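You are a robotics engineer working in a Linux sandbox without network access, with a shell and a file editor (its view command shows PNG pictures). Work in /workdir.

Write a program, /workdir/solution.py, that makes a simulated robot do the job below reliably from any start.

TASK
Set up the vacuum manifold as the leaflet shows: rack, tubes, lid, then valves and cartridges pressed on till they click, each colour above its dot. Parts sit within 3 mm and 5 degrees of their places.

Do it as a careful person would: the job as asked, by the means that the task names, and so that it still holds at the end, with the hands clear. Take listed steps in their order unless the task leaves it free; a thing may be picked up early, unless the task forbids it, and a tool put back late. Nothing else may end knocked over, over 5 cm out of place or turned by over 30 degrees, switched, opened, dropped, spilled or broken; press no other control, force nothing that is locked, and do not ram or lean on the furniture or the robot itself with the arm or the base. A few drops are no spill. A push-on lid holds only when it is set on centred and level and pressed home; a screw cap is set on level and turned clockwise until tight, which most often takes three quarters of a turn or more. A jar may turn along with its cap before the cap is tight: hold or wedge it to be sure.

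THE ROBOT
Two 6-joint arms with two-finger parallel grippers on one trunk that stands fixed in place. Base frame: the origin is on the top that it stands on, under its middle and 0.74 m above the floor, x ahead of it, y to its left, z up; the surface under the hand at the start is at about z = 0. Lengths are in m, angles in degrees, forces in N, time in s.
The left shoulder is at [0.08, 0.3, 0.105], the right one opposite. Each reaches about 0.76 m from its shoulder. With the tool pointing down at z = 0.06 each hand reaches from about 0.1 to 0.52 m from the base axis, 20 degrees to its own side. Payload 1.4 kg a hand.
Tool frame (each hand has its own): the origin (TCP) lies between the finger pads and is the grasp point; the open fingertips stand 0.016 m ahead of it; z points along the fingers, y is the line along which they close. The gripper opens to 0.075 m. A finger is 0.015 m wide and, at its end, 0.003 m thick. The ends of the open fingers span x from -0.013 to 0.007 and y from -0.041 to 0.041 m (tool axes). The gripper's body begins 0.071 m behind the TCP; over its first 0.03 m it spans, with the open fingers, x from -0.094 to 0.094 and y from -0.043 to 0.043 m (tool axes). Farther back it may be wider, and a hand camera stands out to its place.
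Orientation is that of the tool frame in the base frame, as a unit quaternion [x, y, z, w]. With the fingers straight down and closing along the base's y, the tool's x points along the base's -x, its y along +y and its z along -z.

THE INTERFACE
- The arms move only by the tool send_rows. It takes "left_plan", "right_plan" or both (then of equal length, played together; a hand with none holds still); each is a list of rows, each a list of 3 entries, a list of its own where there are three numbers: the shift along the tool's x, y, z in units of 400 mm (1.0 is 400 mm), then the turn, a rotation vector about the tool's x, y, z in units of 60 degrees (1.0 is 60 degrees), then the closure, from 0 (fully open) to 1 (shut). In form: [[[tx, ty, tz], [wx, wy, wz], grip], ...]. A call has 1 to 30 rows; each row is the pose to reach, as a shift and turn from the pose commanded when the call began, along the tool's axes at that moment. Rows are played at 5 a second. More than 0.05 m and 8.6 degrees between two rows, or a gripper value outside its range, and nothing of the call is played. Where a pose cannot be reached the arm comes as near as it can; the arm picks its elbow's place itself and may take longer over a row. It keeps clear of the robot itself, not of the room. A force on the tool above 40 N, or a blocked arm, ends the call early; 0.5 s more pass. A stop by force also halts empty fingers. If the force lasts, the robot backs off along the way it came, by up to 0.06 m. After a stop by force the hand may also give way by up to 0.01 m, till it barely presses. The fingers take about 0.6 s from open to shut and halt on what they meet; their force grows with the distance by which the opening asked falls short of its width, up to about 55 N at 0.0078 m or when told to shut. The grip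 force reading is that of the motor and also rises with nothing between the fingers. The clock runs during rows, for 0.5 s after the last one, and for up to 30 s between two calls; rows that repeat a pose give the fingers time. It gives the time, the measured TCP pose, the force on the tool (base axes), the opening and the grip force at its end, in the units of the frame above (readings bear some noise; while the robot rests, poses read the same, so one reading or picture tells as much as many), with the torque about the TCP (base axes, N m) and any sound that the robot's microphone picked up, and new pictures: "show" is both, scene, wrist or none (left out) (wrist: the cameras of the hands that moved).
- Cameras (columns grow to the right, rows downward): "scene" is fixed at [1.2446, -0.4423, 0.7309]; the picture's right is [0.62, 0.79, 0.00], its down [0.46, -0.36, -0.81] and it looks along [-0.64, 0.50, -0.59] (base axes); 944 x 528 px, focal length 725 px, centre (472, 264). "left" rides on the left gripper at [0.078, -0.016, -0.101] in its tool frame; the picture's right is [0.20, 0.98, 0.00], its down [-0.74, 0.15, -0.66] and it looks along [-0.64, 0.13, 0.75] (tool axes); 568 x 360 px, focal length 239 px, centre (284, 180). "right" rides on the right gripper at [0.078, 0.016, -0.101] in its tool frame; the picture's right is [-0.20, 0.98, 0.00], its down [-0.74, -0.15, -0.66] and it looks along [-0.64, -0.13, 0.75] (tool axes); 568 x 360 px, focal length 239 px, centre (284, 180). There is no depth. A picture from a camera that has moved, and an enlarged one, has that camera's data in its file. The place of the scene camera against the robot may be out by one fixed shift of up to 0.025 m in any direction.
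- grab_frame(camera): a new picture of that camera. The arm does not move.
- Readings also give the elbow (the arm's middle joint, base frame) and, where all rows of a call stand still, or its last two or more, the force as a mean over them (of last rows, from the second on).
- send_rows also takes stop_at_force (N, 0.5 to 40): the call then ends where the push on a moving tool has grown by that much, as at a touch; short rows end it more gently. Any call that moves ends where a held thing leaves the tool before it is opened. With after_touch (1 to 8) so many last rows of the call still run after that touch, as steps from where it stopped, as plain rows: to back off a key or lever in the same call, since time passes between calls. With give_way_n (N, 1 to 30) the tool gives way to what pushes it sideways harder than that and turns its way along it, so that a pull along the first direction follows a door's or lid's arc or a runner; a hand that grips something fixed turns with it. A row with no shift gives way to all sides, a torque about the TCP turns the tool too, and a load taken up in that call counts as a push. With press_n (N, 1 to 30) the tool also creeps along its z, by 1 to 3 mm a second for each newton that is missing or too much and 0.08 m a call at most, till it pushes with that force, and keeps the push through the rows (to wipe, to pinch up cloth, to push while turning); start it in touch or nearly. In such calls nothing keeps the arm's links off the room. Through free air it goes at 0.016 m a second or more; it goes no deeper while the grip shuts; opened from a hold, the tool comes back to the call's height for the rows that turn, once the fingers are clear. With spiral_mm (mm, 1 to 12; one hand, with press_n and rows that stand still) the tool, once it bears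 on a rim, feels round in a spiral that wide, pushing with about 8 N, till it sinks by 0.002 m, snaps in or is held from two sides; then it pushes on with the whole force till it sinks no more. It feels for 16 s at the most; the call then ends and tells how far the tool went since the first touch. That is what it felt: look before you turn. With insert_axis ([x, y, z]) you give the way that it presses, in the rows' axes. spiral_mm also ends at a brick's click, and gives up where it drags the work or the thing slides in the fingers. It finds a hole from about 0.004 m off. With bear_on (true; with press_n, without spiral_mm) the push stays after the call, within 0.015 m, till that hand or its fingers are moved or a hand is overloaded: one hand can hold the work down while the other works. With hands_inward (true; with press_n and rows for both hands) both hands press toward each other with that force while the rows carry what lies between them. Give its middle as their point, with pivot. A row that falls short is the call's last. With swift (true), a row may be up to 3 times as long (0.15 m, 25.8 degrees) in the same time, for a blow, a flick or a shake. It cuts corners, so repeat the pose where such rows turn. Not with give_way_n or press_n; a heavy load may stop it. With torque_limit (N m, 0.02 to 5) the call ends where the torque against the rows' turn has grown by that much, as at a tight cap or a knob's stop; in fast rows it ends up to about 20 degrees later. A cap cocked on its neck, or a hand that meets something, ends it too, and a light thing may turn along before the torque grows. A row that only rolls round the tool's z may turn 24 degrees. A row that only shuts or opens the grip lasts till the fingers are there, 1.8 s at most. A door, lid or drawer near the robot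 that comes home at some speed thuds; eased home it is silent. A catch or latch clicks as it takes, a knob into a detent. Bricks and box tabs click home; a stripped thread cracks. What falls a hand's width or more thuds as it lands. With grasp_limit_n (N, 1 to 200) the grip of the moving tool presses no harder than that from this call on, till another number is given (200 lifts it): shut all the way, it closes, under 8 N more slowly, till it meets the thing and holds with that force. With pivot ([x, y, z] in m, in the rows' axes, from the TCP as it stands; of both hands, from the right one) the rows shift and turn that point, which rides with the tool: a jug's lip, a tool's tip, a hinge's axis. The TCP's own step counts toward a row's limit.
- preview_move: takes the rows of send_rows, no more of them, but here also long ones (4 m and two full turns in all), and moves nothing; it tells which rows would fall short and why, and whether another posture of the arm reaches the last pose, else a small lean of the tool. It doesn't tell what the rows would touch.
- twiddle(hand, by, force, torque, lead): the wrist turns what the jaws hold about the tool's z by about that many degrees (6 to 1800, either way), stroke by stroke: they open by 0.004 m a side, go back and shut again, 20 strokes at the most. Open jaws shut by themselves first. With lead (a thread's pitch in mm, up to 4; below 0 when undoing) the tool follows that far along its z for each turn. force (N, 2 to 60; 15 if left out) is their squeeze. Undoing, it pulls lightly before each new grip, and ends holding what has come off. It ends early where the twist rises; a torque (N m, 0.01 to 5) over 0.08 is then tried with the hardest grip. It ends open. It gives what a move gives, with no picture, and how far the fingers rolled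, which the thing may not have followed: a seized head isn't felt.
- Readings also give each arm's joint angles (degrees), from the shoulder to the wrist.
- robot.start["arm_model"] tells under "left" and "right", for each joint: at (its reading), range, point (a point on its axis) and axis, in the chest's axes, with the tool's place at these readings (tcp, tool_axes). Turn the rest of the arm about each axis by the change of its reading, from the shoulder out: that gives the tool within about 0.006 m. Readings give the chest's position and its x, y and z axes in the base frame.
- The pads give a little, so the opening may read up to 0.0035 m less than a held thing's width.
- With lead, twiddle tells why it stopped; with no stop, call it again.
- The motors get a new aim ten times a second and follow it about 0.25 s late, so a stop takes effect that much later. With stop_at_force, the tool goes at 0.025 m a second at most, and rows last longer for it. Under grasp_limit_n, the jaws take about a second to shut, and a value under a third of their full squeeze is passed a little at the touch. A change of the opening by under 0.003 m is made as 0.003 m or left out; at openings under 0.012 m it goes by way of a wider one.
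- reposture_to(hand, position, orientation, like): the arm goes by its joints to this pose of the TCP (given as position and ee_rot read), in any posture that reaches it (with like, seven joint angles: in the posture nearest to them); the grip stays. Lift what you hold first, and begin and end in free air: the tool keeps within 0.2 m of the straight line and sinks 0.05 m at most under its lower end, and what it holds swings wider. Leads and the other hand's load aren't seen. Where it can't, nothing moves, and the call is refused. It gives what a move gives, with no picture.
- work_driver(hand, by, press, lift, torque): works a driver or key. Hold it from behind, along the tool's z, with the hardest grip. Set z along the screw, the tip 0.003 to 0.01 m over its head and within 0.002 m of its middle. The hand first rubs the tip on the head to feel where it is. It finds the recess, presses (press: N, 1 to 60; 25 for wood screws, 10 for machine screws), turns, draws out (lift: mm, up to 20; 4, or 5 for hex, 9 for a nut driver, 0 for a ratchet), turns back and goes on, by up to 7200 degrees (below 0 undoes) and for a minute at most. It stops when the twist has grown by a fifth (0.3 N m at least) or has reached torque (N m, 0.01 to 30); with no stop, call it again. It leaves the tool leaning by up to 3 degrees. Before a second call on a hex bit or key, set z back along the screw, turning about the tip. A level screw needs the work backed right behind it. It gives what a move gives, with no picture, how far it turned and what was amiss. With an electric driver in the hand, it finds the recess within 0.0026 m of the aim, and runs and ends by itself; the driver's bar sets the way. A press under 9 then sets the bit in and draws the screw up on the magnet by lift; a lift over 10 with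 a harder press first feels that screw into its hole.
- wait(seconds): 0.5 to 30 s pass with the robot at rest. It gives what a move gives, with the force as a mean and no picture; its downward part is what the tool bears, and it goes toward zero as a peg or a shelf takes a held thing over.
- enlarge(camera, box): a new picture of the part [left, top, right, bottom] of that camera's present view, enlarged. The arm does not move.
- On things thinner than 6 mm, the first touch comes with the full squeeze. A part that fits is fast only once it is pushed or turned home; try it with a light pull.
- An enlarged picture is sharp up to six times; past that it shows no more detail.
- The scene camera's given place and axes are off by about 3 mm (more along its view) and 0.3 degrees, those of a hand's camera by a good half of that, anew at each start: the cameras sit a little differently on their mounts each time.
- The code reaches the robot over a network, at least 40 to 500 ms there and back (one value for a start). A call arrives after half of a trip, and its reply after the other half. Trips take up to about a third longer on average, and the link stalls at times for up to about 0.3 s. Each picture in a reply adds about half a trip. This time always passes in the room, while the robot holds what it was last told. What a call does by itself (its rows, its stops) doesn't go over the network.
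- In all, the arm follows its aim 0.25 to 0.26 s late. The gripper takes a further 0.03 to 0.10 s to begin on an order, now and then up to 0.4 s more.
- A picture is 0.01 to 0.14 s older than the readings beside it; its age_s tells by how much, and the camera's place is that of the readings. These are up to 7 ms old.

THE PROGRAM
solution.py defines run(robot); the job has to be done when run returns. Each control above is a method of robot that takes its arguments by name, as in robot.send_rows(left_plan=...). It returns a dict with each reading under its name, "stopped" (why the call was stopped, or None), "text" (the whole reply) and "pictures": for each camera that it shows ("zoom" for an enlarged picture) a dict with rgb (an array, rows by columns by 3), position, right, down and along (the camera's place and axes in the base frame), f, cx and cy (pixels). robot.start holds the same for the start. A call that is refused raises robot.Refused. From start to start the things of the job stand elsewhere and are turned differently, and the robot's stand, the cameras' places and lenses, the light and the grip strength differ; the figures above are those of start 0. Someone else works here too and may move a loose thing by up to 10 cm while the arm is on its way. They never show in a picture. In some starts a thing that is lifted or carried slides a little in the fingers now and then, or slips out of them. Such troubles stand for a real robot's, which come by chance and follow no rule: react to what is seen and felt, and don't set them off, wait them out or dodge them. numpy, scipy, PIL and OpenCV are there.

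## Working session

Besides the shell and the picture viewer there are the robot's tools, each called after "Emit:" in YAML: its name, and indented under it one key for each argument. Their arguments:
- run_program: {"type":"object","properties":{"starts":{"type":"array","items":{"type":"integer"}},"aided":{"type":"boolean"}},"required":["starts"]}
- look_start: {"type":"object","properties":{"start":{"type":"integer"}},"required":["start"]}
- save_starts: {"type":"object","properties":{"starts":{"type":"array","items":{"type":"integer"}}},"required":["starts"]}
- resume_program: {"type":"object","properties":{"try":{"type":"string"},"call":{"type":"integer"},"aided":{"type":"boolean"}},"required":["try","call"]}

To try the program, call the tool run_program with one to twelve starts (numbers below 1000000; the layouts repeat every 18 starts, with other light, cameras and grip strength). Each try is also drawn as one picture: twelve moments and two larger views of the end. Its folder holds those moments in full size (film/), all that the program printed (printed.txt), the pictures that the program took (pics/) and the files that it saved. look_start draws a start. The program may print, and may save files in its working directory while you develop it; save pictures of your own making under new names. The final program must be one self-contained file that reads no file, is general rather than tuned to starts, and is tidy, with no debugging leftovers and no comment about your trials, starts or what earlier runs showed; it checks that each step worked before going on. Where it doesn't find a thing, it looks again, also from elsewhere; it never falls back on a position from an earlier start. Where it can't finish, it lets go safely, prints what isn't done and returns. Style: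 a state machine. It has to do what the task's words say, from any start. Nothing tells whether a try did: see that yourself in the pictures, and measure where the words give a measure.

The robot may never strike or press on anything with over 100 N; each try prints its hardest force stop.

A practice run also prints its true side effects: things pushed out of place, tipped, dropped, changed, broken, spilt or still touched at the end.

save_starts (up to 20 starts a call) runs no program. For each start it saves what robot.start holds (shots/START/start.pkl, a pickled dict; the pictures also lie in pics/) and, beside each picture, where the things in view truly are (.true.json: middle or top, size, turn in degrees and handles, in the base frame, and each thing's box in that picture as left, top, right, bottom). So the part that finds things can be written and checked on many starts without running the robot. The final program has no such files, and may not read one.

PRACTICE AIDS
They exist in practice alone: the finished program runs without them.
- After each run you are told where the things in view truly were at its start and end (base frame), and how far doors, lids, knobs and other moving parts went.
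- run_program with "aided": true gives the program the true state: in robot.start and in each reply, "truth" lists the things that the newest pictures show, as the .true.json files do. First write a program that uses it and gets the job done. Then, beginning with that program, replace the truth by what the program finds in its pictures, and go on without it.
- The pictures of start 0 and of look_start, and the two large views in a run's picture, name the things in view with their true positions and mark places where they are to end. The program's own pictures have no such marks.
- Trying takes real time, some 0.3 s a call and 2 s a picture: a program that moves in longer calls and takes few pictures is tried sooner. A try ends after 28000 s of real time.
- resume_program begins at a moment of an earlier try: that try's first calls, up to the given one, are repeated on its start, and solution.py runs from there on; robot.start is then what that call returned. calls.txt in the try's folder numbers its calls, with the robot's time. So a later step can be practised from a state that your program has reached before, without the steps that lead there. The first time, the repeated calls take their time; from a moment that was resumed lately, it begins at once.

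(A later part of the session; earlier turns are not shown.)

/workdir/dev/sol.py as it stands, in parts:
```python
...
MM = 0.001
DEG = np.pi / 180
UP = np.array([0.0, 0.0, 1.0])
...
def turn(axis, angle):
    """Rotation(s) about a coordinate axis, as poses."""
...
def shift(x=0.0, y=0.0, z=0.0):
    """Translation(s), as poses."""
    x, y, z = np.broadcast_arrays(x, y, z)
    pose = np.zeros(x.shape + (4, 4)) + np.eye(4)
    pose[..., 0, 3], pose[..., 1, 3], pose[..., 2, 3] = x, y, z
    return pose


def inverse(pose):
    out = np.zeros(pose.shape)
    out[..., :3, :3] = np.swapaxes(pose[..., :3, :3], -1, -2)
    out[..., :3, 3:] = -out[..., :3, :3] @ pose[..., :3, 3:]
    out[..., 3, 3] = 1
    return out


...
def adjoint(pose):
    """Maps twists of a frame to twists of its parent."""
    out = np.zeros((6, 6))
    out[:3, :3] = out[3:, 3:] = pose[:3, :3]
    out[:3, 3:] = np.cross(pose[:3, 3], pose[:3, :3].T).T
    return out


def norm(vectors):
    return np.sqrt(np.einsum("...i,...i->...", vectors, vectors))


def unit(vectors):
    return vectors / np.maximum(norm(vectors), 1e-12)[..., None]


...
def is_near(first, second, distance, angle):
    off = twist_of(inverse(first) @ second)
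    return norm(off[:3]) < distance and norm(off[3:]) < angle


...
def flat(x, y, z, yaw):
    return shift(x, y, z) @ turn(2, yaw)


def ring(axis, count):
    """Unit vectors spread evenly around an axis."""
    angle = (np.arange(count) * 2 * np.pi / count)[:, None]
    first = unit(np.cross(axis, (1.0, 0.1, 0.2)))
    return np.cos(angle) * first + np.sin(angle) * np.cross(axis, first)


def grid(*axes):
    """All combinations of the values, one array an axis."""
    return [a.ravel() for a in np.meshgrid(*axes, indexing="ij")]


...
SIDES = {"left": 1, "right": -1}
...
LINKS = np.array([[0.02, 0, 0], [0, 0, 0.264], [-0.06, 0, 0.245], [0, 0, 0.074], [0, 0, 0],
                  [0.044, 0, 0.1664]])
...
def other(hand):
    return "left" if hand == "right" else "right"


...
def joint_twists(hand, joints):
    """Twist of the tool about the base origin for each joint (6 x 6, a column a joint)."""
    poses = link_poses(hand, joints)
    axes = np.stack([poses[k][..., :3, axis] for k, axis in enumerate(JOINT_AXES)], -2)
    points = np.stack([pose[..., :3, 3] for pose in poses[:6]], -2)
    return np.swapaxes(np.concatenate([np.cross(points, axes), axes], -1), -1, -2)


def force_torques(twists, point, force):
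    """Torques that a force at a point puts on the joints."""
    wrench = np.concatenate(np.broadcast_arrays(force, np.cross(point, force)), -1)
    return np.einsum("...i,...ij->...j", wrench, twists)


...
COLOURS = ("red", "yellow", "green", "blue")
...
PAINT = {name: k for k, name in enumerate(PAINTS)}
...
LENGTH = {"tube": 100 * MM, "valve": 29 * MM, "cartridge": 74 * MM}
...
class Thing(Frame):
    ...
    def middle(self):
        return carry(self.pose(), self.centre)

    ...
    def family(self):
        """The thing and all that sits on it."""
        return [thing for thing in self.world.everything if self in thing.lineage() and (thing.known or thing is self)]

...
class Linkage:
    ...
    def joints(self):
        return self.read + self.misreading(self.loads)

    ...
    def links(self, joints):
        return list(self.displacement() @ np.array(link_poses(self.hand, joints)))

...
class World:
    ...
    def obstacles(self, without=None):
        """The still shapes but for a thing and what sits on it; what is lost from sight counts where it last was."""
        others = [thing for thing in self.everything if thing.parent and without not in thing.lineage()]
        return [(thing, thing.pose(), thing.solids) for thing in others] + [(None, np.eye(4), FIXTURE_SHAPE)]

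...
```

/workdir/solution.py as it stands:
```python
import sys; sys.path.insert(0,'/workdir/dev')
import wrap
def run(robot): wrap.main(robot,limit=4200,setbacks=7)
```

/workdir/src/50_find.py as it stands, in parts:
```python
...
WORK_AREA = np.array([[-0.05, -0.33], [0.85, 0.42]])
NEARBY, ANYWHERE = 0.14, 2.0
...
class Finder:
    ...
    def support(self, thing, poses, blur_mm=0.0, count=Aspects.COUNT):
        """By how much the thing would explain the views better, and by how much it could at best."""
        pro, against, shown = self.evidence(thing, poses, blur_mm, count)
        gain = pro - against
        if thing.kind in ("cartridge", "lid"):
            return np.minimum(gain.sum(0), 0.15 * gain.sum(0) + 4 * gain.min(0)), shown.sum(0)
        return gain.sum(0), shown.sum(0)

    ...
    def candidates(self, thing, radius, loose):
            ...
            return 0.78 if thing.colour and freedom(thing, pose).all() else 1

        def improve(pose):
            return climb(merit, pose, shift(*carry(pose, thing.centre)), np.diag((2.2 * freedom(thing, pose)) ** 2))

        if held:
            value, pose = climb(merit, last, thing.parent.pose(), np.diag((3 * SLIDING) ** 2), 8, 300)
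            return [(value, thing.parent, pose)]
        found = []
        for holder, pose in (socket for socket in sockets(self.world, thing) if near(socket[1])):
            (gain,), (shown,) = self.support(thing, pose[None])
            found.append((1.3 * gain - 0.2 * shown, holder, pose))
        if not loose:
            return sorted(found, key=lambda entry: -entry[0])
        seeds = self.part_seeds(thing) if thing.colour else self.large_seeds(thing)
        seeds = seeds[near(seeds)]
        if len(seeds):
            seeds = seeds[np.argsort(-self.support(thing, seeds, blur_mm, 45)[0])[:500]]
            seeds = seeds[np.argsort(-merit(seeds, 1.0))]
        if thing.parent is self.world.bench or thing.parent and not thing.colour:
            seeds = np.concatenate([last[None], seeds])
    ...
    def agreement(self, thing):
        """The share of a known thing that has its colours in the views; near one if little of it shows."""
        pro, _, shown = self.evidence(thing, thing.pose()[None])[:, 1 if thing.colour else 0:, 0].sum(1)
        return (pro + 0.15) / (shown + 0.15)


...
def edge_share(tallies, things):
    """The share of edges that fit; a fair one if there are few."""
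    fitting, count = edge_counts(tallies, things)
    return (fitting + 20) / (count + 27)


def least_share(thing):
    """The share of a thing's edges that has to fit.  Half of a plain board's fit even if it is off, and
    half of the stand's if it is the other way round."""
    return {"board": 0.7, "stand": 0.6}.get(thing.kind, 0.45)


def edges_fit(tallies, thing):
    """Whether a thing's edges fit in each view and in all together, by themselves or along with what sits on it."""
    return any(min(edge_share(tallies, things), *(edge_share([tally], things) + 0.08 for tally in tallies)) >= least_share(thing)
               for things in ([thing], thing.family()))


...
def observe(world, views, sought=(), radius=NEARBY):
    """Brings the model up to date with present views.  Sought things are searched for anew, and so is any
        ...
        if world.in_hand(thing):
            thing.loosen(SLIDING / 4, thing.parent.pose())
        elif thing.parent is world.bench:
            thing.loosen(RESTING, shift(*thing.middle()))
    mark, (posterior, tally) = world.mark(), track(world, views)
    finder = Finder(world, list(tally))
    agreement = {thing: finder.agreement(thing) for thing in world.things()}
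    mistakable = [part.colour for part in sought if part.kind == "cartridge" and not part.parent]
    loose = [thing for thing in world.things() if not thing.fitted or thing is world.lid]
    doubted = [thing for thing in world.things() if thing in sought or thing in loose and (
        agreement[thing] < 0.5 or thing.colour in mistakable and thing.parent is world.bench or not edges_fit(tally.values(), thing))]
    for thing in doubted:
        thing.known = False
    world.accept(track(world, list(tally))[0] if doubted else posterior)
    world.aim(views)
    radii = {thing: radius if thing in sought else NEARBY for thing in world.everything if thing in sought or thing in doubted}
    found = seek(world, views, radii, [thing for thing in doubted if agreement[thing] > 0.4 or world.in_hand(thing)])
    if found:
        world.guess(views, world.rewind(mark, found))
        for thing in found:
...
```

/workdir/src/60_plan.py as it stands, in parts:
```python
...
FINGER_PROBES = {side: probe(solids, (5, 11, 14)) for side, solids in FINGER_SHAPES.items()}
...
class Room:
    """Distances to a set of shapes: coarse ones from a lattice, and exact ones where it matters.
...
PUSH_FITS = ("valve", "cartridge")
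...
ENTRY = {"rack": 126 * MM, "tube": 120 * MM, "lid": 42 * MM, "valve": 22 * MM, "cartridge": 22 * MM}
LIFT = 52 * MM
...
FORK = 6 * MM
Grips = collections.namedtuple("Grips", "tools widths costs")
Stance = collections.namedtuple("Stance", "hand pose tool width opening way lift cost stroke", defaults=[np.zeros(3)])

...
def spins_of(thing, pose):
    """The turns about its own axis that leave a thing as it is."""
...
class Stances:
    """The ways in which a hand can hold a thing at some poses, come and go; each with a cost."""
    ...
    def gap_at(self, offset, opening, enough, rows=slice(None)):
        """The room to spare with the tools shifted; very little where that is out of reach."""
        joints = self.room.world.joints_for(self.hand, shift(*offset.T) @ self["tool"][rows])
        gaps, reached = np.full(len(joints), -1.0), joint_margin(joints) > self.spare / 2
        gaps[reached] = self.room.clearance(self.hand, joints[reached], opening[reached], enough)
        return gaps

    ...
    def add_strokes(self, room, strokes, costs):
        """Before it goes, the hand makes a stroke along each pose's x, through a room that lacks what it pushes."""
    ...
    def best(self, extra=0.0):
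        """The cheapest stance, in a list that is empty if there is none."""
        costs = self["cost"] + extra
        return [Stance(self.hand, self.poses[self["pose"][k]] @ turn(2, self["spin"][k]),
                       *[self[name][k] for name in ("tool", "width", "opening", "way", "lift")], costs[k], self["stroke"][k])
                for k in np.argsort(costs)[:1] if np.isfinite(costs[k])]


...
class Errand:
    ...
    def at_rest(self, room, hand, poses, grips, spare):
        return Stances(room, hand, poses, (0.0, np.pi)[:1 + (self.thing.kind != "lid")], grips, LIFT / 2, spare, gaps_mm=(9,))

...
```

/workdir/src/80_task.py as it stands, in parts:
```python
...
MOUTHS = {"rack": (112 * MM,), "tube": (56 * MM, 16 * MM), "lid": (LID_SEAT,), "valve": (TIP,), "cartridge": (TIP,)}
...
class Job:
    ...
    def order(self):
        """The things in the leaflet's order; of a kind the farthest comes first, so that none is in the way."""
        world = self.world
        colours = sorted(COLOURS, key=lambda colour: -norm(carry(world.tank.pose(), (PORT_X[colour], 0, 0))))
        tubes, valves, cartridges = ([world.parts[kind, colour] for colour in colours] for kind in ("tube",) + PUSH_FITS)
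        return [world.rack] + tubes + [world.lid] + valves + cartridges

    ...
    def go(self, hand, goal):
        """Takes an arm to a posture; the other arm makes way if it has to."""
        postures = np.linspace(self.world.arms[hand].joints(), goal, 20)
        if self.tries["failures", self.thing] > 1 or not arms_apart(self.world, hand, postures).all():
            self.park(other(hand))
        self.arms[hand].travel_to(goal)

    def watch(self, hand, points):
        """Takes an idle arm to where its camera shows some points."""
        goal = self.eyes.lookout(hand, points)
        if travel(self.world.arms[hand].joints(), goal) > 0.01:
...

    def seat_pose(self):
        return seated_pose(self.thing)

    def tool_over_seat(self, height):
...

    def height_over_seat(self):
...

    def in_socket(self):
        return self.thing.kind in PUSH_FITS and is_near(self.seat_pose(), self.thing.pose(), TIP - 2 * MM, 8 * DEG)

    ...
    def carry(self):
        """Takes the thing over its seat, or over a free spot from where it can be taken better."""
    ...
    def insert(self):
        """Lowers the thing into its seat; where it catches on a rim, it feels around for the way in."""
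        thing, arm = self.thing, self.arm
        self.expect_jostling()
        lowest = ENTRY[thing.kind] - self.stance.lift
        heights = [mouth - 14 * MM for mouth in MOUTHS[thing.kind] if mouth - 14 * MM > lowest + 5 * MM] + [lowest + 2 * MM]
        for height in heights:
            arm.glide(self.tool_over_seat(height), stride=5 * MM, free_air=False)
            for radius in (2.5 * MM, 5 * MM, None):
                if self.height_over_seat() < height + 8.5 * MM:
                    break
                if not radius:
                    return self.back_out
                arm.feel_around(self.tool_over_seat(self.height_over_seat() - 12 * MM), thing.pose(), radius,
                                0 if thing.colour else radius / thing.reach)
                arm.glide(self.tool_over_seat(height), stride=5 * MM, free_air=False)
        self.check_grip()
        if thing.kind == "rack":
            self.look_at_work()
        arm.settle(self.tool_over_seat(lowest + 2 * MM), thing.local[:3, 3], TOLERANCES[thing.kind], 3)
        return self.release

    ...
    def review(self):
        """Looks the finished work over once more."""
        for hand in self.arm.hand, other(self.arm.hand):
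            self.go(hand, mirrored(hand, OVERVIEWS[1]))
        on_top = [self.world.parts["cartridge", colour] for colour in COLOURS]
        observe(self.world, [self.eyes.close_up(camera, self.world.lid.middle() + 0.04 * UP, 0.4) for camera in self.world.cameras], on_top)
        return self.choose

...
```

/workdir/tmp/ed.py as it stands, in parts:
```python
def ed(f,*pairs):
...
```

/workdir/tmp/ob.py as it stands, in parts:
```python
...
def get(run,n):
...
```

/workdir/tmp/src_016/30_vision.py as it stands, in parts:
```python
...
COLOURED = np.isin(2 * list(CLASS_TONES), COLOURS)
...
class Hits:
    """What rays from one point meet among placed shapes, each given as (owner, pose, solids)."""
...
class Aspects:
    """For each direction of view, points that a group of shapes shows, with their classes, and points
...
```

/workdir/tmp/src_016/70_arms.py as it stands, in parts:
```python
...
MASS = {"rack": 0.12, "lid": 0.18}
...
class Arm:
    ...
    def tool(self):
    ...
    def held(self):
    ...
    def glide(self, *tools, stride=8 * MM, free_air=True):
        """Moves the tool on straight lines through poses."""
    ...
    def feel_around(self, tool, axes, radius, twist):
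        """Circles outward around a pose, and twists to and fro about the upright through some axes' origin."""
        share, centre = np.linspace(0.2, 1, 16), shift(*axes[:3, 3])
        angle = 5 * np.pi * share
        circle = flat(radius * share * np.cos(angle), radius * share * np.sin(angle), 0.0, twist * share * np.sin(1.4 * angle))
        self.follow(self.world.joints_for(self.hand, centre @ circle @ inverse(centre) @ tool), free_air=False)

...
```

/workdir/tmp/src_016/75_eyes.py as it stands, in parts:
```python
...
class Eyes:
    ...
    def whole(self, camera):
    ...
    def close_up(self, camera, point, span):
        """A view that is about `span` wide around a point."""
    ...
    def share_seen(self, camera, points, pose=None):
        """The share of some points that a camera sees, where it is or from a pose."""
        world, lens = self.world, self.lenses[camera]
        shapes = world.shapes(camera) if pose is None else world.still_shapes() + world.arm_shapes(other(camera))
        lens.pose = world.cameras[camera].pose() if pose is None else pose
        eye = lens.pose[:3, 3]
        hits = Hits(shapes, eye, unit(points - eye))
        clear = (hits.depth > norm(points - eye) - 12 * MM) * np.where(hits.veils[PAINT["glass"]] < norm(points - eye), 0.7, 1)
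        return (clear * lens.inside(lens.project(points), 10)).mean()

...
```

```bash
cd /workdir; cp -r src tmp/src_018; awk 'length>120 {print FILENAME":"FNR": "$0}' src/*.py
```

```text
src/30_vision.py:307:         against = np.where(classes > 0, chances[row, column, behind] / 255, own * (behind != kind) * ((behind > 0) | COLOURED[kind]))
src/50_find.py:140:         afloat = np.where(np.abs(poses[:, 2, 2]) > 0.95, gaps.min(1), np.maximum(gaps[:, upper].min(1), gaps[:, ~upper].min(1)))
src/50_find.py:144:         low, high = WORK_AREA + (((0.8, 0.35), (0.2, -0.15)) if thing.kind == "leaflet" else ((0.2, 0.1), (-0.05, -0.03)))
src/50_find.py:194:             return norm((carry(poses, thing.centre) - carry(last, thing.centre))[..., :2]) < (radius if thing.parent else ANYWHERE)
src/50_find.py:197:             gains, bests = self.support(thing, poses, 0.6 * blur_mm * coarseness ** 2, Aspects.COUNT if thing.kind == "board" else 120)
src/50_find.py:232:             ends = carry(seeds, thing.centre + thing.reach * np.array([[-1], [1]]) * (UP if thing.colour else (1, 0, 0)))
src/50_find.py:252:         traced = fitting > (0.4 * count + 2 if thing.colour else least_share(thing) * count + 15) or thing.kind == "leaflet"
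src/50_find.py:301:     return any(min(edge_share(tallies, things), *(edge_share([tally], things) + 0.08 for tally in tallies)) >= least_share(thing)
src/50_find.py:410:         agreement[thing] < 0.5 or thing.colour in mistakable and thing.parent is world.bench or not edges_fit(tally.values(), thing))]
src/50_find.py:415:     radii = {thing: radius if thing in sought else NEARBY for thing in world.everything if thing in sought or thing in doubted}
src/60_plan.py:10:     margins = 0.8 * MM + 0.035 * norm(points - 18 * MM * UP) if margin_mm is None else np.full(len(points), margin_mm * MM)
src/60_plan.py:57:                 gaps = self.field.flat[np.ravel_multi_index(np.moveaxis(cells, -1, 0), self.field.shape, "clip")] - margins
src/60_plan.py:70:         probes += [(tool @ shift(y=side * opening / 2), points, margins - np.minimum(self.leeway, np.abs(points[:, 1]) / 2))
src/60_plan.py:104:     drawn += random.normal((0, -20, 0, -5, 0, 0), (15, 15, 20, 25, 20, 20), drawn.shape) * DEG * random.uniform(0.2, 1.3, (90, 1))
src/60_plan.py:170:         "rack": [(heading, 0, z, width, cost) for heading, width, cost in ((0, 12, 0), (90, 16, 0.2)) for z in (84, 91)],
src/60_plan.py:174:         "cartridge": [(0, 0, 26, 15.5, 0), (0, 0, 42, 15.5, 0.1), (0, 0, 56, 15.5, 0.3), (0, 0, 1.2, 4.4, 1)]}[thing.kind]
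src/60_plan.py:196:         cost = grips.costs[grip] / 2 + np.exp(-margin / (10 * DEG)) + 2 * tool[:, 2, 1] ** 2 + 0.1 * norm(joints[:, 4:]) ** 2
src/60_plan.py:231:             gaps = np.min([self.gap_at(part * offset, self["opening"][rows], 3 * MM, rows) for part in (0.3, 0.65, 1)], 0)
src/60_plan.py:240:         self.columns.update(stroke=(strokes[:, None] * self.poses[:, :3, 0])[self["pose"]], cost=self["cost"] + costs[self["pose"]])
src/60_plan.py:258:                        *[self[name][k] for name in ("tool", "width", "opening", "way", "lift")], costs[k], self["stroke"][k])
src/60_plan.py:304:         good = (free > (45 if thing.colour else 22) * MM) & (outline[..., 1].min(1) > WORK_AREA[0, 1] + (0.08 if thing.colour else 0.02))
src/60_plan.py:317:         onward, fall_risk = self.seating, 12 * poses[:, 2, 3] + 5 * np.maximum(WORK_AREA[0, 1] + 0.2 - poses[:, 1, 3], 0)
src/60_plan.py:326:         return Stances(room, hand, poses, (0.0, np.pi)[:1 + (self.thing.kind != "lid")], grips, LIFT / 2, spare, gaps_mm=(9,))
src/60_plan.py:335:         stances = [Stances(room, hand, poses, spins_of(thing, pose), self.grips[hand], lift, self.SPARE) for hand in SIDES]
src/60_plan.py:359:         line, back, side, up = grid(np.flatnonzero(np.isfinite(costs).any(1)), (0.011, 0.022), np.linspace(-0.007, 0.007, 5), (0.004, 0.011))
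src/60_plan.py:365:             stances = Stances(room, hand, starts, np.arange(0, 360, 30) * DEG, forks, LIFT, self.SPARE, gaps_mm=(FORK / 2 / MM,))
src/60_plan.py:366:             stances.add_strokes(around, strokes[2:][costs.argmin(1)][line] + back - 5 * MM, costs.min(1)[line] + 80 * (np.abs(side) + up))
src/60_plan.py:389:         stances = self.at_rest(Room(world, world.obstacles(thing)), hand, shift(z=rise) @ poses[rest], grip, self.SPARE / 2)
src/70_arms.py:90:             torques = force_torques(twists, carry(tools @ held.local, held.centre), push + 9.81 * MASS.get(held.kind, 0) * UP)
src/70_arms.py:142:             effects = (adjoint(inverse(axes)) @ joint_twists(self.hand, joints) / tolerance[:, None]) * self.CHOICES[:, None]
src/70_arms.py:144:             scatter = norm(norm(np.swapaxes(effects, 1, 2)) * (0.05 * DEG + np.minimum(0.08 * np.abs(moves), 0.15 * DEG)))
src/70_arms.py:164:         circle = flat(radius * share * np.cos(angle), radius * share * np.sin(angle), 0.0, twist * share * np.sin(1.4 * angle))
src/75_eyes.py:11:     return np.concatenate([carry(links[1], LINKS[1:2] / 2), carry(links[2], np.linspace(0, LINKS[2], 4)), carry(links[-1], in_tool)], -2)
src/75_eyes.py:56:         clear = (hits.depth > norm(points - eye) - 12 * MM) * np.where(hits.veils[PAINT["glass"]] < norm(points - eye), 0.7, 1)
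src/75_eyes.py:73:         good = (np.abs(seen[:, 0]) < 0.7 * seen[:, 2]) & (seen[:, 1] > -0.5 * seen[:, 2]) & (seen[:, 1] < -0.3 * seen[:, 2])
src/80_task.py:60:         tubes, valves, cartridges = ([world.parts[kind, colour] for colour in colours] for kind in ("tube",) + PUSH_FITS)
src/80_task.py:139:         observe(self.world, views + [self.eyes.close_up("scene", (x, 0.07, 0.03), 0.7) for x in halves], sought, ANYWHERE)
src/80_task.py:201:         observe(world, [self.eyes.whole(stance.hand), self.eyes.close_up("scene", thing.middle(), 0.2 + 2 * thing.reach)], [thing])
src/80_task.py:219:         observe(self.world, [self.eyes.close_up(camera, self.thing.middle(), 0.35) for camera in (hand, "scene")], [self.thing])
src/80_task.py:265:         observe(self.world, [self.eyes.whole(arm.hand), self.eyes.close_up("scene", thing.middle(), 0.3 + 2 * thing.reach)])
src/80_task.py:292:         self.watch(other(arm.hand), carry(self.seat_pose(), np.vstack([ring(UP, 4) * 6 * MM + z * UP for z in (mouth, mouth + 0.025)])))
src/80_task.py:297:             if not is_near(self.tool_over_seat(ENTRY[thing.kind] - self.stance.lift), self.stance.tool, 8 * MM, 6 * DEG):
src/80_task.py:310:         heights = [mouth - 14 * MM for mouth in MOUTHS[thing.kind] if mouth - 14 * MM > lowest + 5 * MM] + [lowest + 2 * MM]
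src/80_task.py:349:         self.arm.glide(shift(z=max(ENTRY[self.thing.kind] - self.height_over_seat(), 0)) @ self.arm.tool(), free_air=False)
src/80_task.py:398:         observe(self.world, [self.eyes.close_up(camera, self.world.lid.middle() + 0.04 * UP, 0.4) for camera in self.world.cameras], on_top)
```

```bash
cd /workdir/tmp; python3 - <<'E'
from ed import *
ed('30_vision.py','''        against = np.where(classes > 0, chances[row, column, behind] / 255, own * (behind != kind) * ((behind > 0) | COLOURED[kind]))
''','''        spilling = own * (behind != kind) * ((behind > 0) | COLOURED[kind])
        against = np.where(classes > 0, chances[row, column, behind] / 255, spilling)
''')
ed('50_find.py',
'''        afloat = np.where(np.abs(poses[:, 2, 2]) > 0.95, gaps.min(1), np.maximum(gaps[:, upper].min(1), gaps[:, ~upper].min(1)))
''','''        higher_end = np.maximum(gaps[:, upper].min(1), gaps[:, ~upper].min(1))
        afloat = np.where(np.abs(poses[:, 2, 2]) > 0.95, gaps.min(1), higher_end)
''',
'''        low, high = WORK_AREA + (((0.8, 0.35), (0.2, -0.15)) if thing.kind == "leaflet" else ((0.2, 0.1), (-0.05, -0.03)))
''','''        insets = ((0.8, 0.35), (0.2, -0.15)) if thing.kind == "leaflet" else ((0.2, 0.1), (-0.05, -0.03))
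        low, high = WORK_AREA + insets
''',
'''            return norm((carry(poses, thing.centre) - carry(last, thing.centre))[..., :2]) < (radius if thing.parent else ANYWHERE)
''','''            moves = carry(poses, thing.centre) - carry(last, thing.centre)
            return norm(moves[..., :2]) < (radius if thing.parent else ANYWHERE)
''',
'''            gains, bests = self.support(thing, poses, 0.6 * blur_mm * coarseness ** 2, Aspects.COUNT if thing.kind == "board" else 120)
''','''            count = Aspects.COUNT if thing.kind == "board" else 120
            gains, bests = self.support(thing, poses, 0.6 * blur_mm * coarseness ** 2, count)
''',
'''            ends = carry(seeds, thing.centre + thing.reach * np.array([[-1], [1]]) * (UP if thing.colour else (1, 0, 0)))
''','''            ends = carry(seeds, thing.centre + np.outer((-thing.reach, thing.reach), UP if thing.colour else (1, 0, 0)))
''',
'''        traced = fitting > (0.4 * count + 2 if thing.colour else least_share(thing) * count + 15) or thing.kind == "leaflet"
        good = traced and gain > max(0.2, 0.3 * shown)
''','''        needed = 0.4 * count + 2 if thing.colour else least_share(thing) * count + 15
        good = (fitting > needed or thing.kind == "leaflet") and gain > max(0.2, 0.3 * shown)
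''',
'''    return any(min(edge_share(tallies, things), *(edge_share([tally], things) + 0.08 for tally in tallies)) >= least_share(thing)
               for things in ([thing], thing.family()))
''','''    def share(things):
        return min(edge_share(tallies, things), *(edge_share([tally], things) + 0.08 for tally in tallies))

    return max(share([thing]), share(thing.family())) >= least_share(thing)
''',
'''    loose = [thing for thing in world.things() if not thing.fitted or thing is world.lid]
    doubted = [thing for thing in world.things() if thing in sought or thing in loose and (
        agreement[thing] < 0.5 or thing.colour in mistakable and thing.parent is world.bench or not edges_fit(tally.values(), thing))]
''','''
    def in_doubt(thing):
        if thing.fitted and thing is not world.lid:
            return False
        mistaken = thing.colour in mistakable and thing.parent is world.bench
        return mistaken or agreement[thing] < 0.5 or not edges_fit(tally.values(), thing)

    doubted = [thing for thing in world.things() if thing in sought or in_doubt(thing)]
''',
'''    radii = {thing: radius if thing in sought else NEARBY for thing in world.everything if thing in sought or thing in doubted}
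''','''    radii = {thing: radius if thing in sought else NEARBY
             for thing in world.everything if thing in sought or thing in doubted}
''')
ed('60_plan.py',
'''    margins = 0.8 * MM + 0.035 * norm(points - 18 * MM * UP) if margin_mm is None else np.full(len(points), margin_mm * MM)
''','''    margins = np.full(len(points), margin_mm * MM) if margin_mm else 0.8 * MM + 0.035 * norm(points - 18 * MM * UP)
''',
'''                gaps = self.field.flat[np.ravel_multi_index(np.moveaxis(cells, -1, 0), self.field.shape, "clip")] - margins
''','''                cells = np.ravel_multi_index(np.moveaxis(cells, -1, 0), self.field.shape, "clip")
                gaps = self.field.flat[cells] - margins
''',
'''        probes += [(tool @ shift(y=side * opening / 2), points, margins - np.minimum(self.leeway, np.abs(points[:, 1]) / 2))
                   for side, (points, margins) in FINGER_PROBES.items()]
''','''        for side, (points, margins) in FINGER_PROBES.items():
            brushing = np.minimum(self.leeway, np.abs(points[:, 1]) / 2)
            probes.append((tool @ shift(y=side * opening / 2), points, margins - brushing))
''',
'''    drawn += random.normal((0, -20, 0, -5, 0, 0), (15, 15, 20, 25, 20, 20), drawn.shape) * DEG * random.uniform(0.2, 1.3, (90, 1))
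    vias = np.vstack([raised, drawn])
''','''    detours = random.normal((0, -20, 0, -5, 0, 0), (15, 15, 20, 25, 20, 20), drawn.shape) * DEG
    vias = np.vstack([raised, drawn + detours * random.uniform(0.2, 1.3, (90, 1))])
''',
''', defaults=[np.zeros(3)])''',''')''',
'''        "rack": [(heading, 0, z, width, cost) for heading, width, cost in ((0, 12, 0), (90, 16, 0.2)) for z in (84, 91)],
''','''        "rack": [(0, 0, 84, 12, 0), (0, 0, 91, 12, 0), (90, 0, 84, 16, 0.2), (90, 0, 91, 16, 0.2)],
''',
'''(0, 0, 1.2, 4.4, 1)]}[thing.kind]
''','''(0, 0, 1.2, 4.4, 1)],
    }[thing.kind]
''',
'''        cost = grips.costs[grip] / 2 + np.exp(-margin / (10 * DEG)) + 2 * tool[:, 2, 1] ** 2 + 0.1 * norm(joints[:, 4:]) ** 2
''','''        awkwardness = np.exp(-margin / (10 * DEG)) + 2 * tool[:, 2, 1] ** 2 + 0.1 * norm(joints[:, 4:]) ** 2
        cost = grips.costs[grip] / 2 + awkwardness
''',
'''            gaps = np.min([self.gap_at(part * offset, self["opening"][rows], 3 * MM, rows) for part in (0.3, 0.65, 1)], 0)
''','''            opening = self["opening"][rows]
            gaps = np.min([self.gap_at(part * offset, opening, 3 * MM, rows) for part in (0.3, 0.65, 1)], 0)
''',
'''        self.columns.update(stroke=(strokes[:, None] * self.poses[:, :3, 0])[self["pose"]], cost=self["cost"] + costs[self["pose"]])
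''','''        self.columns.update(stroke=(strokes[:, None] * self.poses[:, :3, 0])[self["pose"]],
                            cost=self["cost"] + costs[self["pose"]])
''',
'''        costs = self["cost"] + extra
        return [Stance(self.hand, self.poses[self["pose"][k]] @ turn(2, self["spin"][k]),
                       *[self[name][k] for name in ("tool", "width", "opening", "way", "lift")], costs[k], self["stroke"][k])
''','''        costs, names = self["cost"] + extra, ("tool", "width", "opening", "way", "lift", "stroke")
        return [Stance(self.hand, self.poses[self["pose"][k]] @ turn(2, self["spin"][k]), cost=costs[k],
                       **{name: self[name][k] for name in names})
''',
'''        good = (free > (45 if thing.colour else 22) * MM) & (outline[..., 1].min(1) > WORK_AREA[0, 1] + (0.08 if thing.colour else 0.02))
        poses = poses[good][:150 if thing.colour else 400]
''','''        around, from_edge, most = (45 * MM, 80 * MM, 150) if thing.colour else (22 * MM, 20 * MM, 400)
        poses = poses[(free > around) & (outline[..., 1].min(1) > WORK_AREA[0, 1] + from_edge)][:most]
''',
'''        onward, fall_risk = self.seating, 12 * poses[:, 2, 3] + 5 * np.maximum(WORK_AREA[0, 1] + 0.2 - poses[:, 1, 3], 0)
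''','''        fall_risk = 12 * poses[:, 2, 3] + 5 * np.maximum(WORK_AREA[0, 1] + 0.2 - poses[:, 1, 3], 0)
        onward = self.seating
''',
'''        return Stances(room, hand, poses, (0.0, np.pi)[:1 + (self.thing.kind != "lid")], grips, LIFT / 2, spare, gaps_mm=(9,))
''','''        spins = (0.0,) if self.thing.kind == "lid" else (0.0, np.pi)
        return Stances(room, hand, poses, spins, grips, LIFT / 2, spare, gaps_mm=(9,))
''',
'''        stances = [Stances(room, hand, poses, spins_of(thing, pose), self.grips[hand], lift, self.SPARE) for hand in SIDES]
''','''        stances = [Stances(room, hand, poses, spins_of(thing, pose), self.grips[hand], lift, self.SPARE)
                   for hand in SIDES]
''',
'''        line, back, side, up = grid(np.flatnonzero(np.isfinite(costs).any(1)), (0.011, 0.022), np.linspace(-0.007, 0.007, 5), (0.004, 0.011))
''','''        line, back, side, up = grid(np.flatnonzero(np.isfinite(costs).any(1)), (0.011, 0.022),
                                    np.linspace(-0.007, 0.007, 5), (0.004, 0.011))
''',
'''        found = []
        for hand in SIDES:
            stances = Stances(room, hand, starts, np.arange(0, 360, 30) * DEG, forks, LIFT, self.SPARE, gaps_mm=(FORK / 2 / MM,))
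            stances.add_strokes(around, strokes[2:][costs.argmin(1)][line] + back - 5 * MM, costs.min(1)[line] + 80 * (np.abs(side) + up))
''','''        spins, lengths, found = np.arange(0, 360, 30) * DEG, strokes[2:][costs.argmin(1)][line] + back - 5 * MM, []
        for hand in SIDES:
            stances = Stances(room, hand, starts, spins, forks, LIFT, self.SPARE, gaps_mm=(FORK / 2 / MM,))
            stances.add_strokes(around, lengths, costs.min(1)[line] + 80 * (np.abs(side) + up))
''',
'''        stances = self.at_rest(Room(world, world.obstacles(thing)), hand, shift(z=rise) @ poses[rest], grip, self.SPARE / 2)
''','''        room = Room(world, world.obstacles(thing))
        stances = self.at_rest(room, hand, shift(z=rise) @ poses[rest], grip, self.SPARE / 2)
''')
ed('70_arms.py',
'''            torques = force_torques(twists, carry(tools @ held.local, held.centre), push + 9.81 * MASS.get(held.kind, 0) * UP)
''','''            lifting = 9.81 * MASS.get(held.kind, 0) * UP
            torques = force_torques(twists, carry(tools @ held.local, held.centre), push + lifting)
''',
'''            effects = (adjoint(inverse(axes)) @ joint_twists(self.hand, joints) / tolerance[:, None]) * self.CHOICES[:, None]
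            moves = np.linalg.pinv(effects) @ miss
            scatter = norm(norm(np.swapaxes(effects, 1, 2)) * (0.05 * DEG + np.minimum(0.08 * np.abs(moves), 0.15 * DEG)))
''','''            twists = adjoint(inverse(axes)) @ joint_twists(self.hand, joints)
            effects = twists / tolerance[:, None] * self.CHOICES[:, None]
            moves = np.linalg.pinv(effects) @ miss
            slips = 0.05 * DEG + np.minimum(0.08 * np.abs(moves), 0.15 * DEG)
            scatter = norm(norm(np.swapaxes(effects, 1, 2)) * slips)
''',
'''        angle = 5 * np.pi * share
        circle = flat(radius * share * np.cos(angle), radius * share * np.sin(angle), 0.0, twist * share * np.sin(1.4 * angle))
''','''        angle, out = 5 * np.pi * share, radius * share
        circle = flat(out * np.cos(angle), out * np.sin(angle), 0.0, twist * share * np.sin(1.4 * angle))
''')
ed('75_eyes.py',
'''    return np.concatenate([carry(links[1], LINKS[1:2] / 2), carry(links[2], np.linspace(0, LINKS[2], 4)), carry(links[-1], in_tool)], -2)
''','''    upper_arm, forearm = carry(links[1], LINKS[1:2] / 2), carry(links[2], np.linspace(0, LINKS[2], 4))
    return np.concatenate([upper_arm, forearm, carry(links[-1], in_tool)], -2)
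''',
'''        hits = Hits(shapes, eye, unit(points - eye))
        clear = (hits.depth > norm(points - eye) - 12 * MM) * np.where(hits.veils[PAINT["glass"]] < norm(points - eye), 0.7, 1)
''','''        hits, depth = Hits(shapes, eye, unit(points - eye)), norm(points - eye)
        clear = (hits.depth > depth - 12 * MM) * np.where(hits.veils[PAINT["glass"]] < depth, 0.7, 1)
''',
'''        good = (np.abs(seen[:, 0]) < 0.7 * seen[:, 2]) & (seen[:, 1] > -0.5 * seen[:, 2]) & (seen[:, 1] < -0.3 * seen[:, 2])
''','''        right, down, ahead = seen.T
        good = (np.abs(right) < 0.7 * ahead) & (down > -0.5 * ahead) & (down < -0.3 * ahead)
''')
ed('80_task.py',
'''        tubes, valves, cartridges = ([world.parts[kind, colour] for colour in colours] for kind in ("tube",) + PUSH_FITS)
        return [world.rack] + tubes + [world.lid] + valves + cartridges
''','''        parts = {kind: [world.parts[kind, colour] for colour in colours] for kind in LENGTH}
        return [world.rack] + parts["tube"] + [world.lid] + parts["valve"] + parts["cartridge"]
''',
'''        observe(self.world, views + [self.eyes.close_up("scene", (x, 0.07, 0.03), 0.7) for x in halves], sought, ANYWHERE)
''','''        views += [self.eyes.close_up("scene", (x, 0.07, 0.03), 0.7) for x in halves]
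        observe(self.world, views, sought, ANYWHERE)
''',
'''        observe(world, [self.eyes.whole(stance.hand), self.eyes.close_up("scene", thing.middle(), 0.2 + 2 * thing.reach)], [thing])
''','''        views = [self.eyes.whole(stance.hand), self.eyes.close_up("scene", thing.middle(), 0.2 + 2 * thing.reach)]
        observe(world, views, [thing])
''',
'''        observe(self.world, [self.eyes.close_up(camera, self.thing.middle(), 0.35) for camera in (hand, "scene")], [self.thing])
''','''        views = [self.eyes.close_up(camera, self.thing.middle(), 0.35) for camera in (hand, "scene")]
        observe(self.world, views, [self.thing])
''',
'''        observe(self.world, [self.eyes.whole(arm.hand), self.eyes.close_up("scene", thing.middle(), 0.3 + 2 * thing.reach)])
''','''        views = [self.eyes.whole(arm.hand), self.eyes.close_up("scene", thing.middle(), 0.3 + 2 * thing.reach)]
        observe(self.world, views)
''',
'''        self.watch(other(arm.hand), carry(self.seat_pose(), np.vstack([ring(UP, 4) * 6 * MM + z * UP for z in (mouth, mouth + 0.025)])))
''','''        around_mouth = np.vstack([6 * MM * ring(UP, 4) + height * UP for height in (mouth, mouth + 25 * MM)])
        self.watch(other(arm.hand), carry(self.seat_pose(), around_mouth))
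''',
'''            if not is_near(self.tool_over_seat(ENTRY[thing.kind] - self.stance.lift), self.stance.tool, 8 * MM, 6 * DEG):
''','''            if not is_near(self.tool_over_seat(self.release_height()), self.stance.tool, 8 * MM, 6 * DEG):
''',
'''        lowest = ENTRY[thing.kind] - self.stance.lift
        heights = [mouth - 14 * MM for mouth in MOUTHS[thing.kind] if mouth - 14 * MM > lowest + 5 * MM] + [lowest + 2 * MM]
        for height in heights:
''','''        lowest = self.release_height()
        past_mouths = [mouth - 14 * MM for mouth in MOUTHS[thing.kind] if mouth - 14 * MM > lowest + 5 * MM]
        for height in past_mouths + [lowest + 2 * MM]:
''',
'''    def in_socket(self):
''','''    def release_height(self):
        """How far over its seat the present thing is to be let go."""
        return ENTRY[self.thing.kind] - self.stance.lift

    def in_socket(self):
''',
'''        self.arm.glide(shift(z=max(ENTRY[self.thing.kind] - self.height_over_seat(), 0)) @ self.arm.tool(), free_air=False)
''','''        rise = max(ENTRY[self.thing.kind] - self.height_over_seat(), 0)
        self.arm.glide(shift(z=rise) @ self.arm.tool(), free_air=False)
''',
'''        on_top = [self.world.parts["cartridge", colour] for colour in COLOURS]
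        observe(self.world, [self.eyes.close_up(camera, self.world.lid.middle() + 0.04 * UP, 0.4) for camera in self.world.cameras], on_top)
''','''        world = self.world
        views = [self.eyes.close_up(camera, world.lid.middle() + 0.04 * UP, 0.4) for camera in world.cameras]
        observe(world, views, [world.parts["cartridge", colour] for colour in COLOURS])
''')
E
cd ..; python3 build.py; awk 'length>120 {print FILENAME":"FNR": "$0}' src/*.py; cd tmp; cat dry.py; python3 ob.py -q 18_37:44 18_36:102
```

```text
"""dry run of the planner over a surveyed world"""
from ob import *
def setq(w,h,q):
    a=w.arms[h]; a.set_reading(a.reading_for(q))
def slant(s):
    G=inverse(s.pose)@s.tool; return np.arccos(-G[2,2])/DEG*(-1 if G[2,0]>0 else 1)
def go(w,h,tool,rnd):
    q=w.joints_for(h,tool) if tool.ndim==2 else tool
    p=find_path(w,h,q,rnd); setq(w,h,q); return 'X' if p is None else ''
def errand(w,th,rnd):
    P={h:mirrored(h,PARKED) for h in SIDES}
    for h in SIDES: setq(w,h,P[h])
    e=Errand(w,th,rnd); s=(th.colour[0]+th.kind[0].upper() if th.colour else th.kind)+':'
    for k in range(4):
        for lw in (0,1.5,3,4.5):
            a=e.pick_up(0,lw*MM)
            if a: break
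        if a is None: s+='NOPICK'; break
        h=a.hand; w.openings[h]=a.opening
        p=go(w,h,shift(*a.way)@a.tool,rnd); setq(w,h,w.joints_for(h,a.tool)); w.openings[h]=a.width-.0015
        th.put(a.pose,GRIPPED,w.hands[h]); setq(w,h,w.joints_for(h,shift(z=a.lift)@a.tool))
        b,seat=e.put_down(h)
        if b is None: s+='NOPUT'; break
        p+=go(w,h,shift(z=b.lift)@b.tool,rnd); w.openings[h]=b.opening
        th.put(b.pose,GRIPPED); setq(w,h,w.joints_for(h,shift(*b.way)@b.tool)); p+=go(w,h,P[h],rnd)
        s+='%s%.0f(%.0f%s%s)'%(h[0].upper(),slant(a),a.cost,p,'~%g'%lw if lw else '')+('d%.0f'%((ENTRY[th.kind]-b.lift)/MM) if seat and ENTRY[th.kind]-b.lift>.015 else '')+('^' if not seat and b.pose[2,3]>.05 else '')
        if seat: break
    else: s+='LOOP'
    for h in SIDES: setq(w,h,P[h])
    return s
def sim(job):
    w=job.world; rnd=np.random.default_rng(0); out=[]
    for th in job.order():
        out.append(errand(w,th,rnd)); hd,st=seat_on(w,th); th.put(hd.pose()@st,GRIPPED,hd)
    return ' '.join(out)
def first(run):
    import re
    d=rundir(run); n=re.search(r'\[(\d+) \d+s\] REACH',open(d+'/trace.txt').read())[1]
    return W.load(f'{d}/snap/s{n}.pkl')[0]
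if __name__=='__main__':
    for run in sys.argv[1:]: t=time.time(); print(run,sim(first(run)),'%.0fs'%(time.time()-t),flush=True)
found ['stand', 'red tube', 'yellow tube', 'green tube', 'blue tube', 'red cartridge', 'yellow cartridge', 'green cartridge', 'blue cartridge', 'red valve', 'yellow valve', 'green valve', 'blue valve'] sure {'tank': 178, 'lid': 188, 'yellow valve': 20}
18_37 44 11.7s ['red tube@stand [314.6  79.9  58.2] l0.3 y-124.3', 'yellow tube@stand [210.3  80.4  58.3] l0.3 y-14.2', 'green tube@stand [366.6  79.8  58.1] l0.6 y-132.7', 'blue tube@stand [262.7  80.3  58.3] l0.4 y-111.3', 'red cartridge@bench [ 347.  -118.7    8.8] l87.3 y-157.7', 'yellow cartridge@stand [262.5  18.2  45. ] l0.3 y154.5', 'green cartridge@stand [314.5  18.1  44.6] l0.2 y159.6', 'blue cartridge@bench [256.3 221.7   8.8] l87.3 y-157.9', 'red valve@stand [262.6 -43.8  26.9] l0.2 y-156.6', 'yellow valve@bench [ 394.6 -121.4    7.8] l90.0 y-132.2', 'green valve@bench [241.4 -99.9  14.5] l0.2 y-85.9', 'blue valve@bench [149.7 141.9  14.5] l0.1 y-83.6']Traceback (most recent call last):
  File "/workdir/tmp/ob.py", line 26, in <module>
    w,views,sought=get(run,n); before={t:(t.known,t.middle(),t.local) for t in w.everything}; t0=time.time()
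                   ~~~^^^^^^^
  File "/workdir/tmp/ob.py", line 6, in get
    w,src,sought,*a=W.load(f'{rundir(run)}/snap/o{n}.pkl')
                    ~~~~~~^^^^^^^^^^^^^^^^^^^^^^^^^^^^^^^^
  File "/workdir/dev/wrap.py", line 19, in load
    u=Un(open(f,'rb')); u.robot=robot; o=u.load()
         ~~~~^^^^^^^^
FileNotFoundError: [Errno 2] No such file or directory: '/workdir/runs/018_start36/snap/o102.pkl'
```

```bash
cd /workdir; cp solution.py dev/stub.py; cd tmp; python3 dry.py 18_36; cd ..; cp dev/sol.py solution.py
```

```text
18_36 rack:L60(2)d30 rT:R75(2)d20 yT:L60(1) gT:L60(1) bT:L48(1) lid:L35(7)R0(4)L60(1) rV:R54(5)R82(1) yV:L54(1) gV:NOPICK bV:R54(1) rC:R82(1) yC:L-40(5)R75(1) gC:R-40(4)L60(1) bC:L67(2) 27s
```

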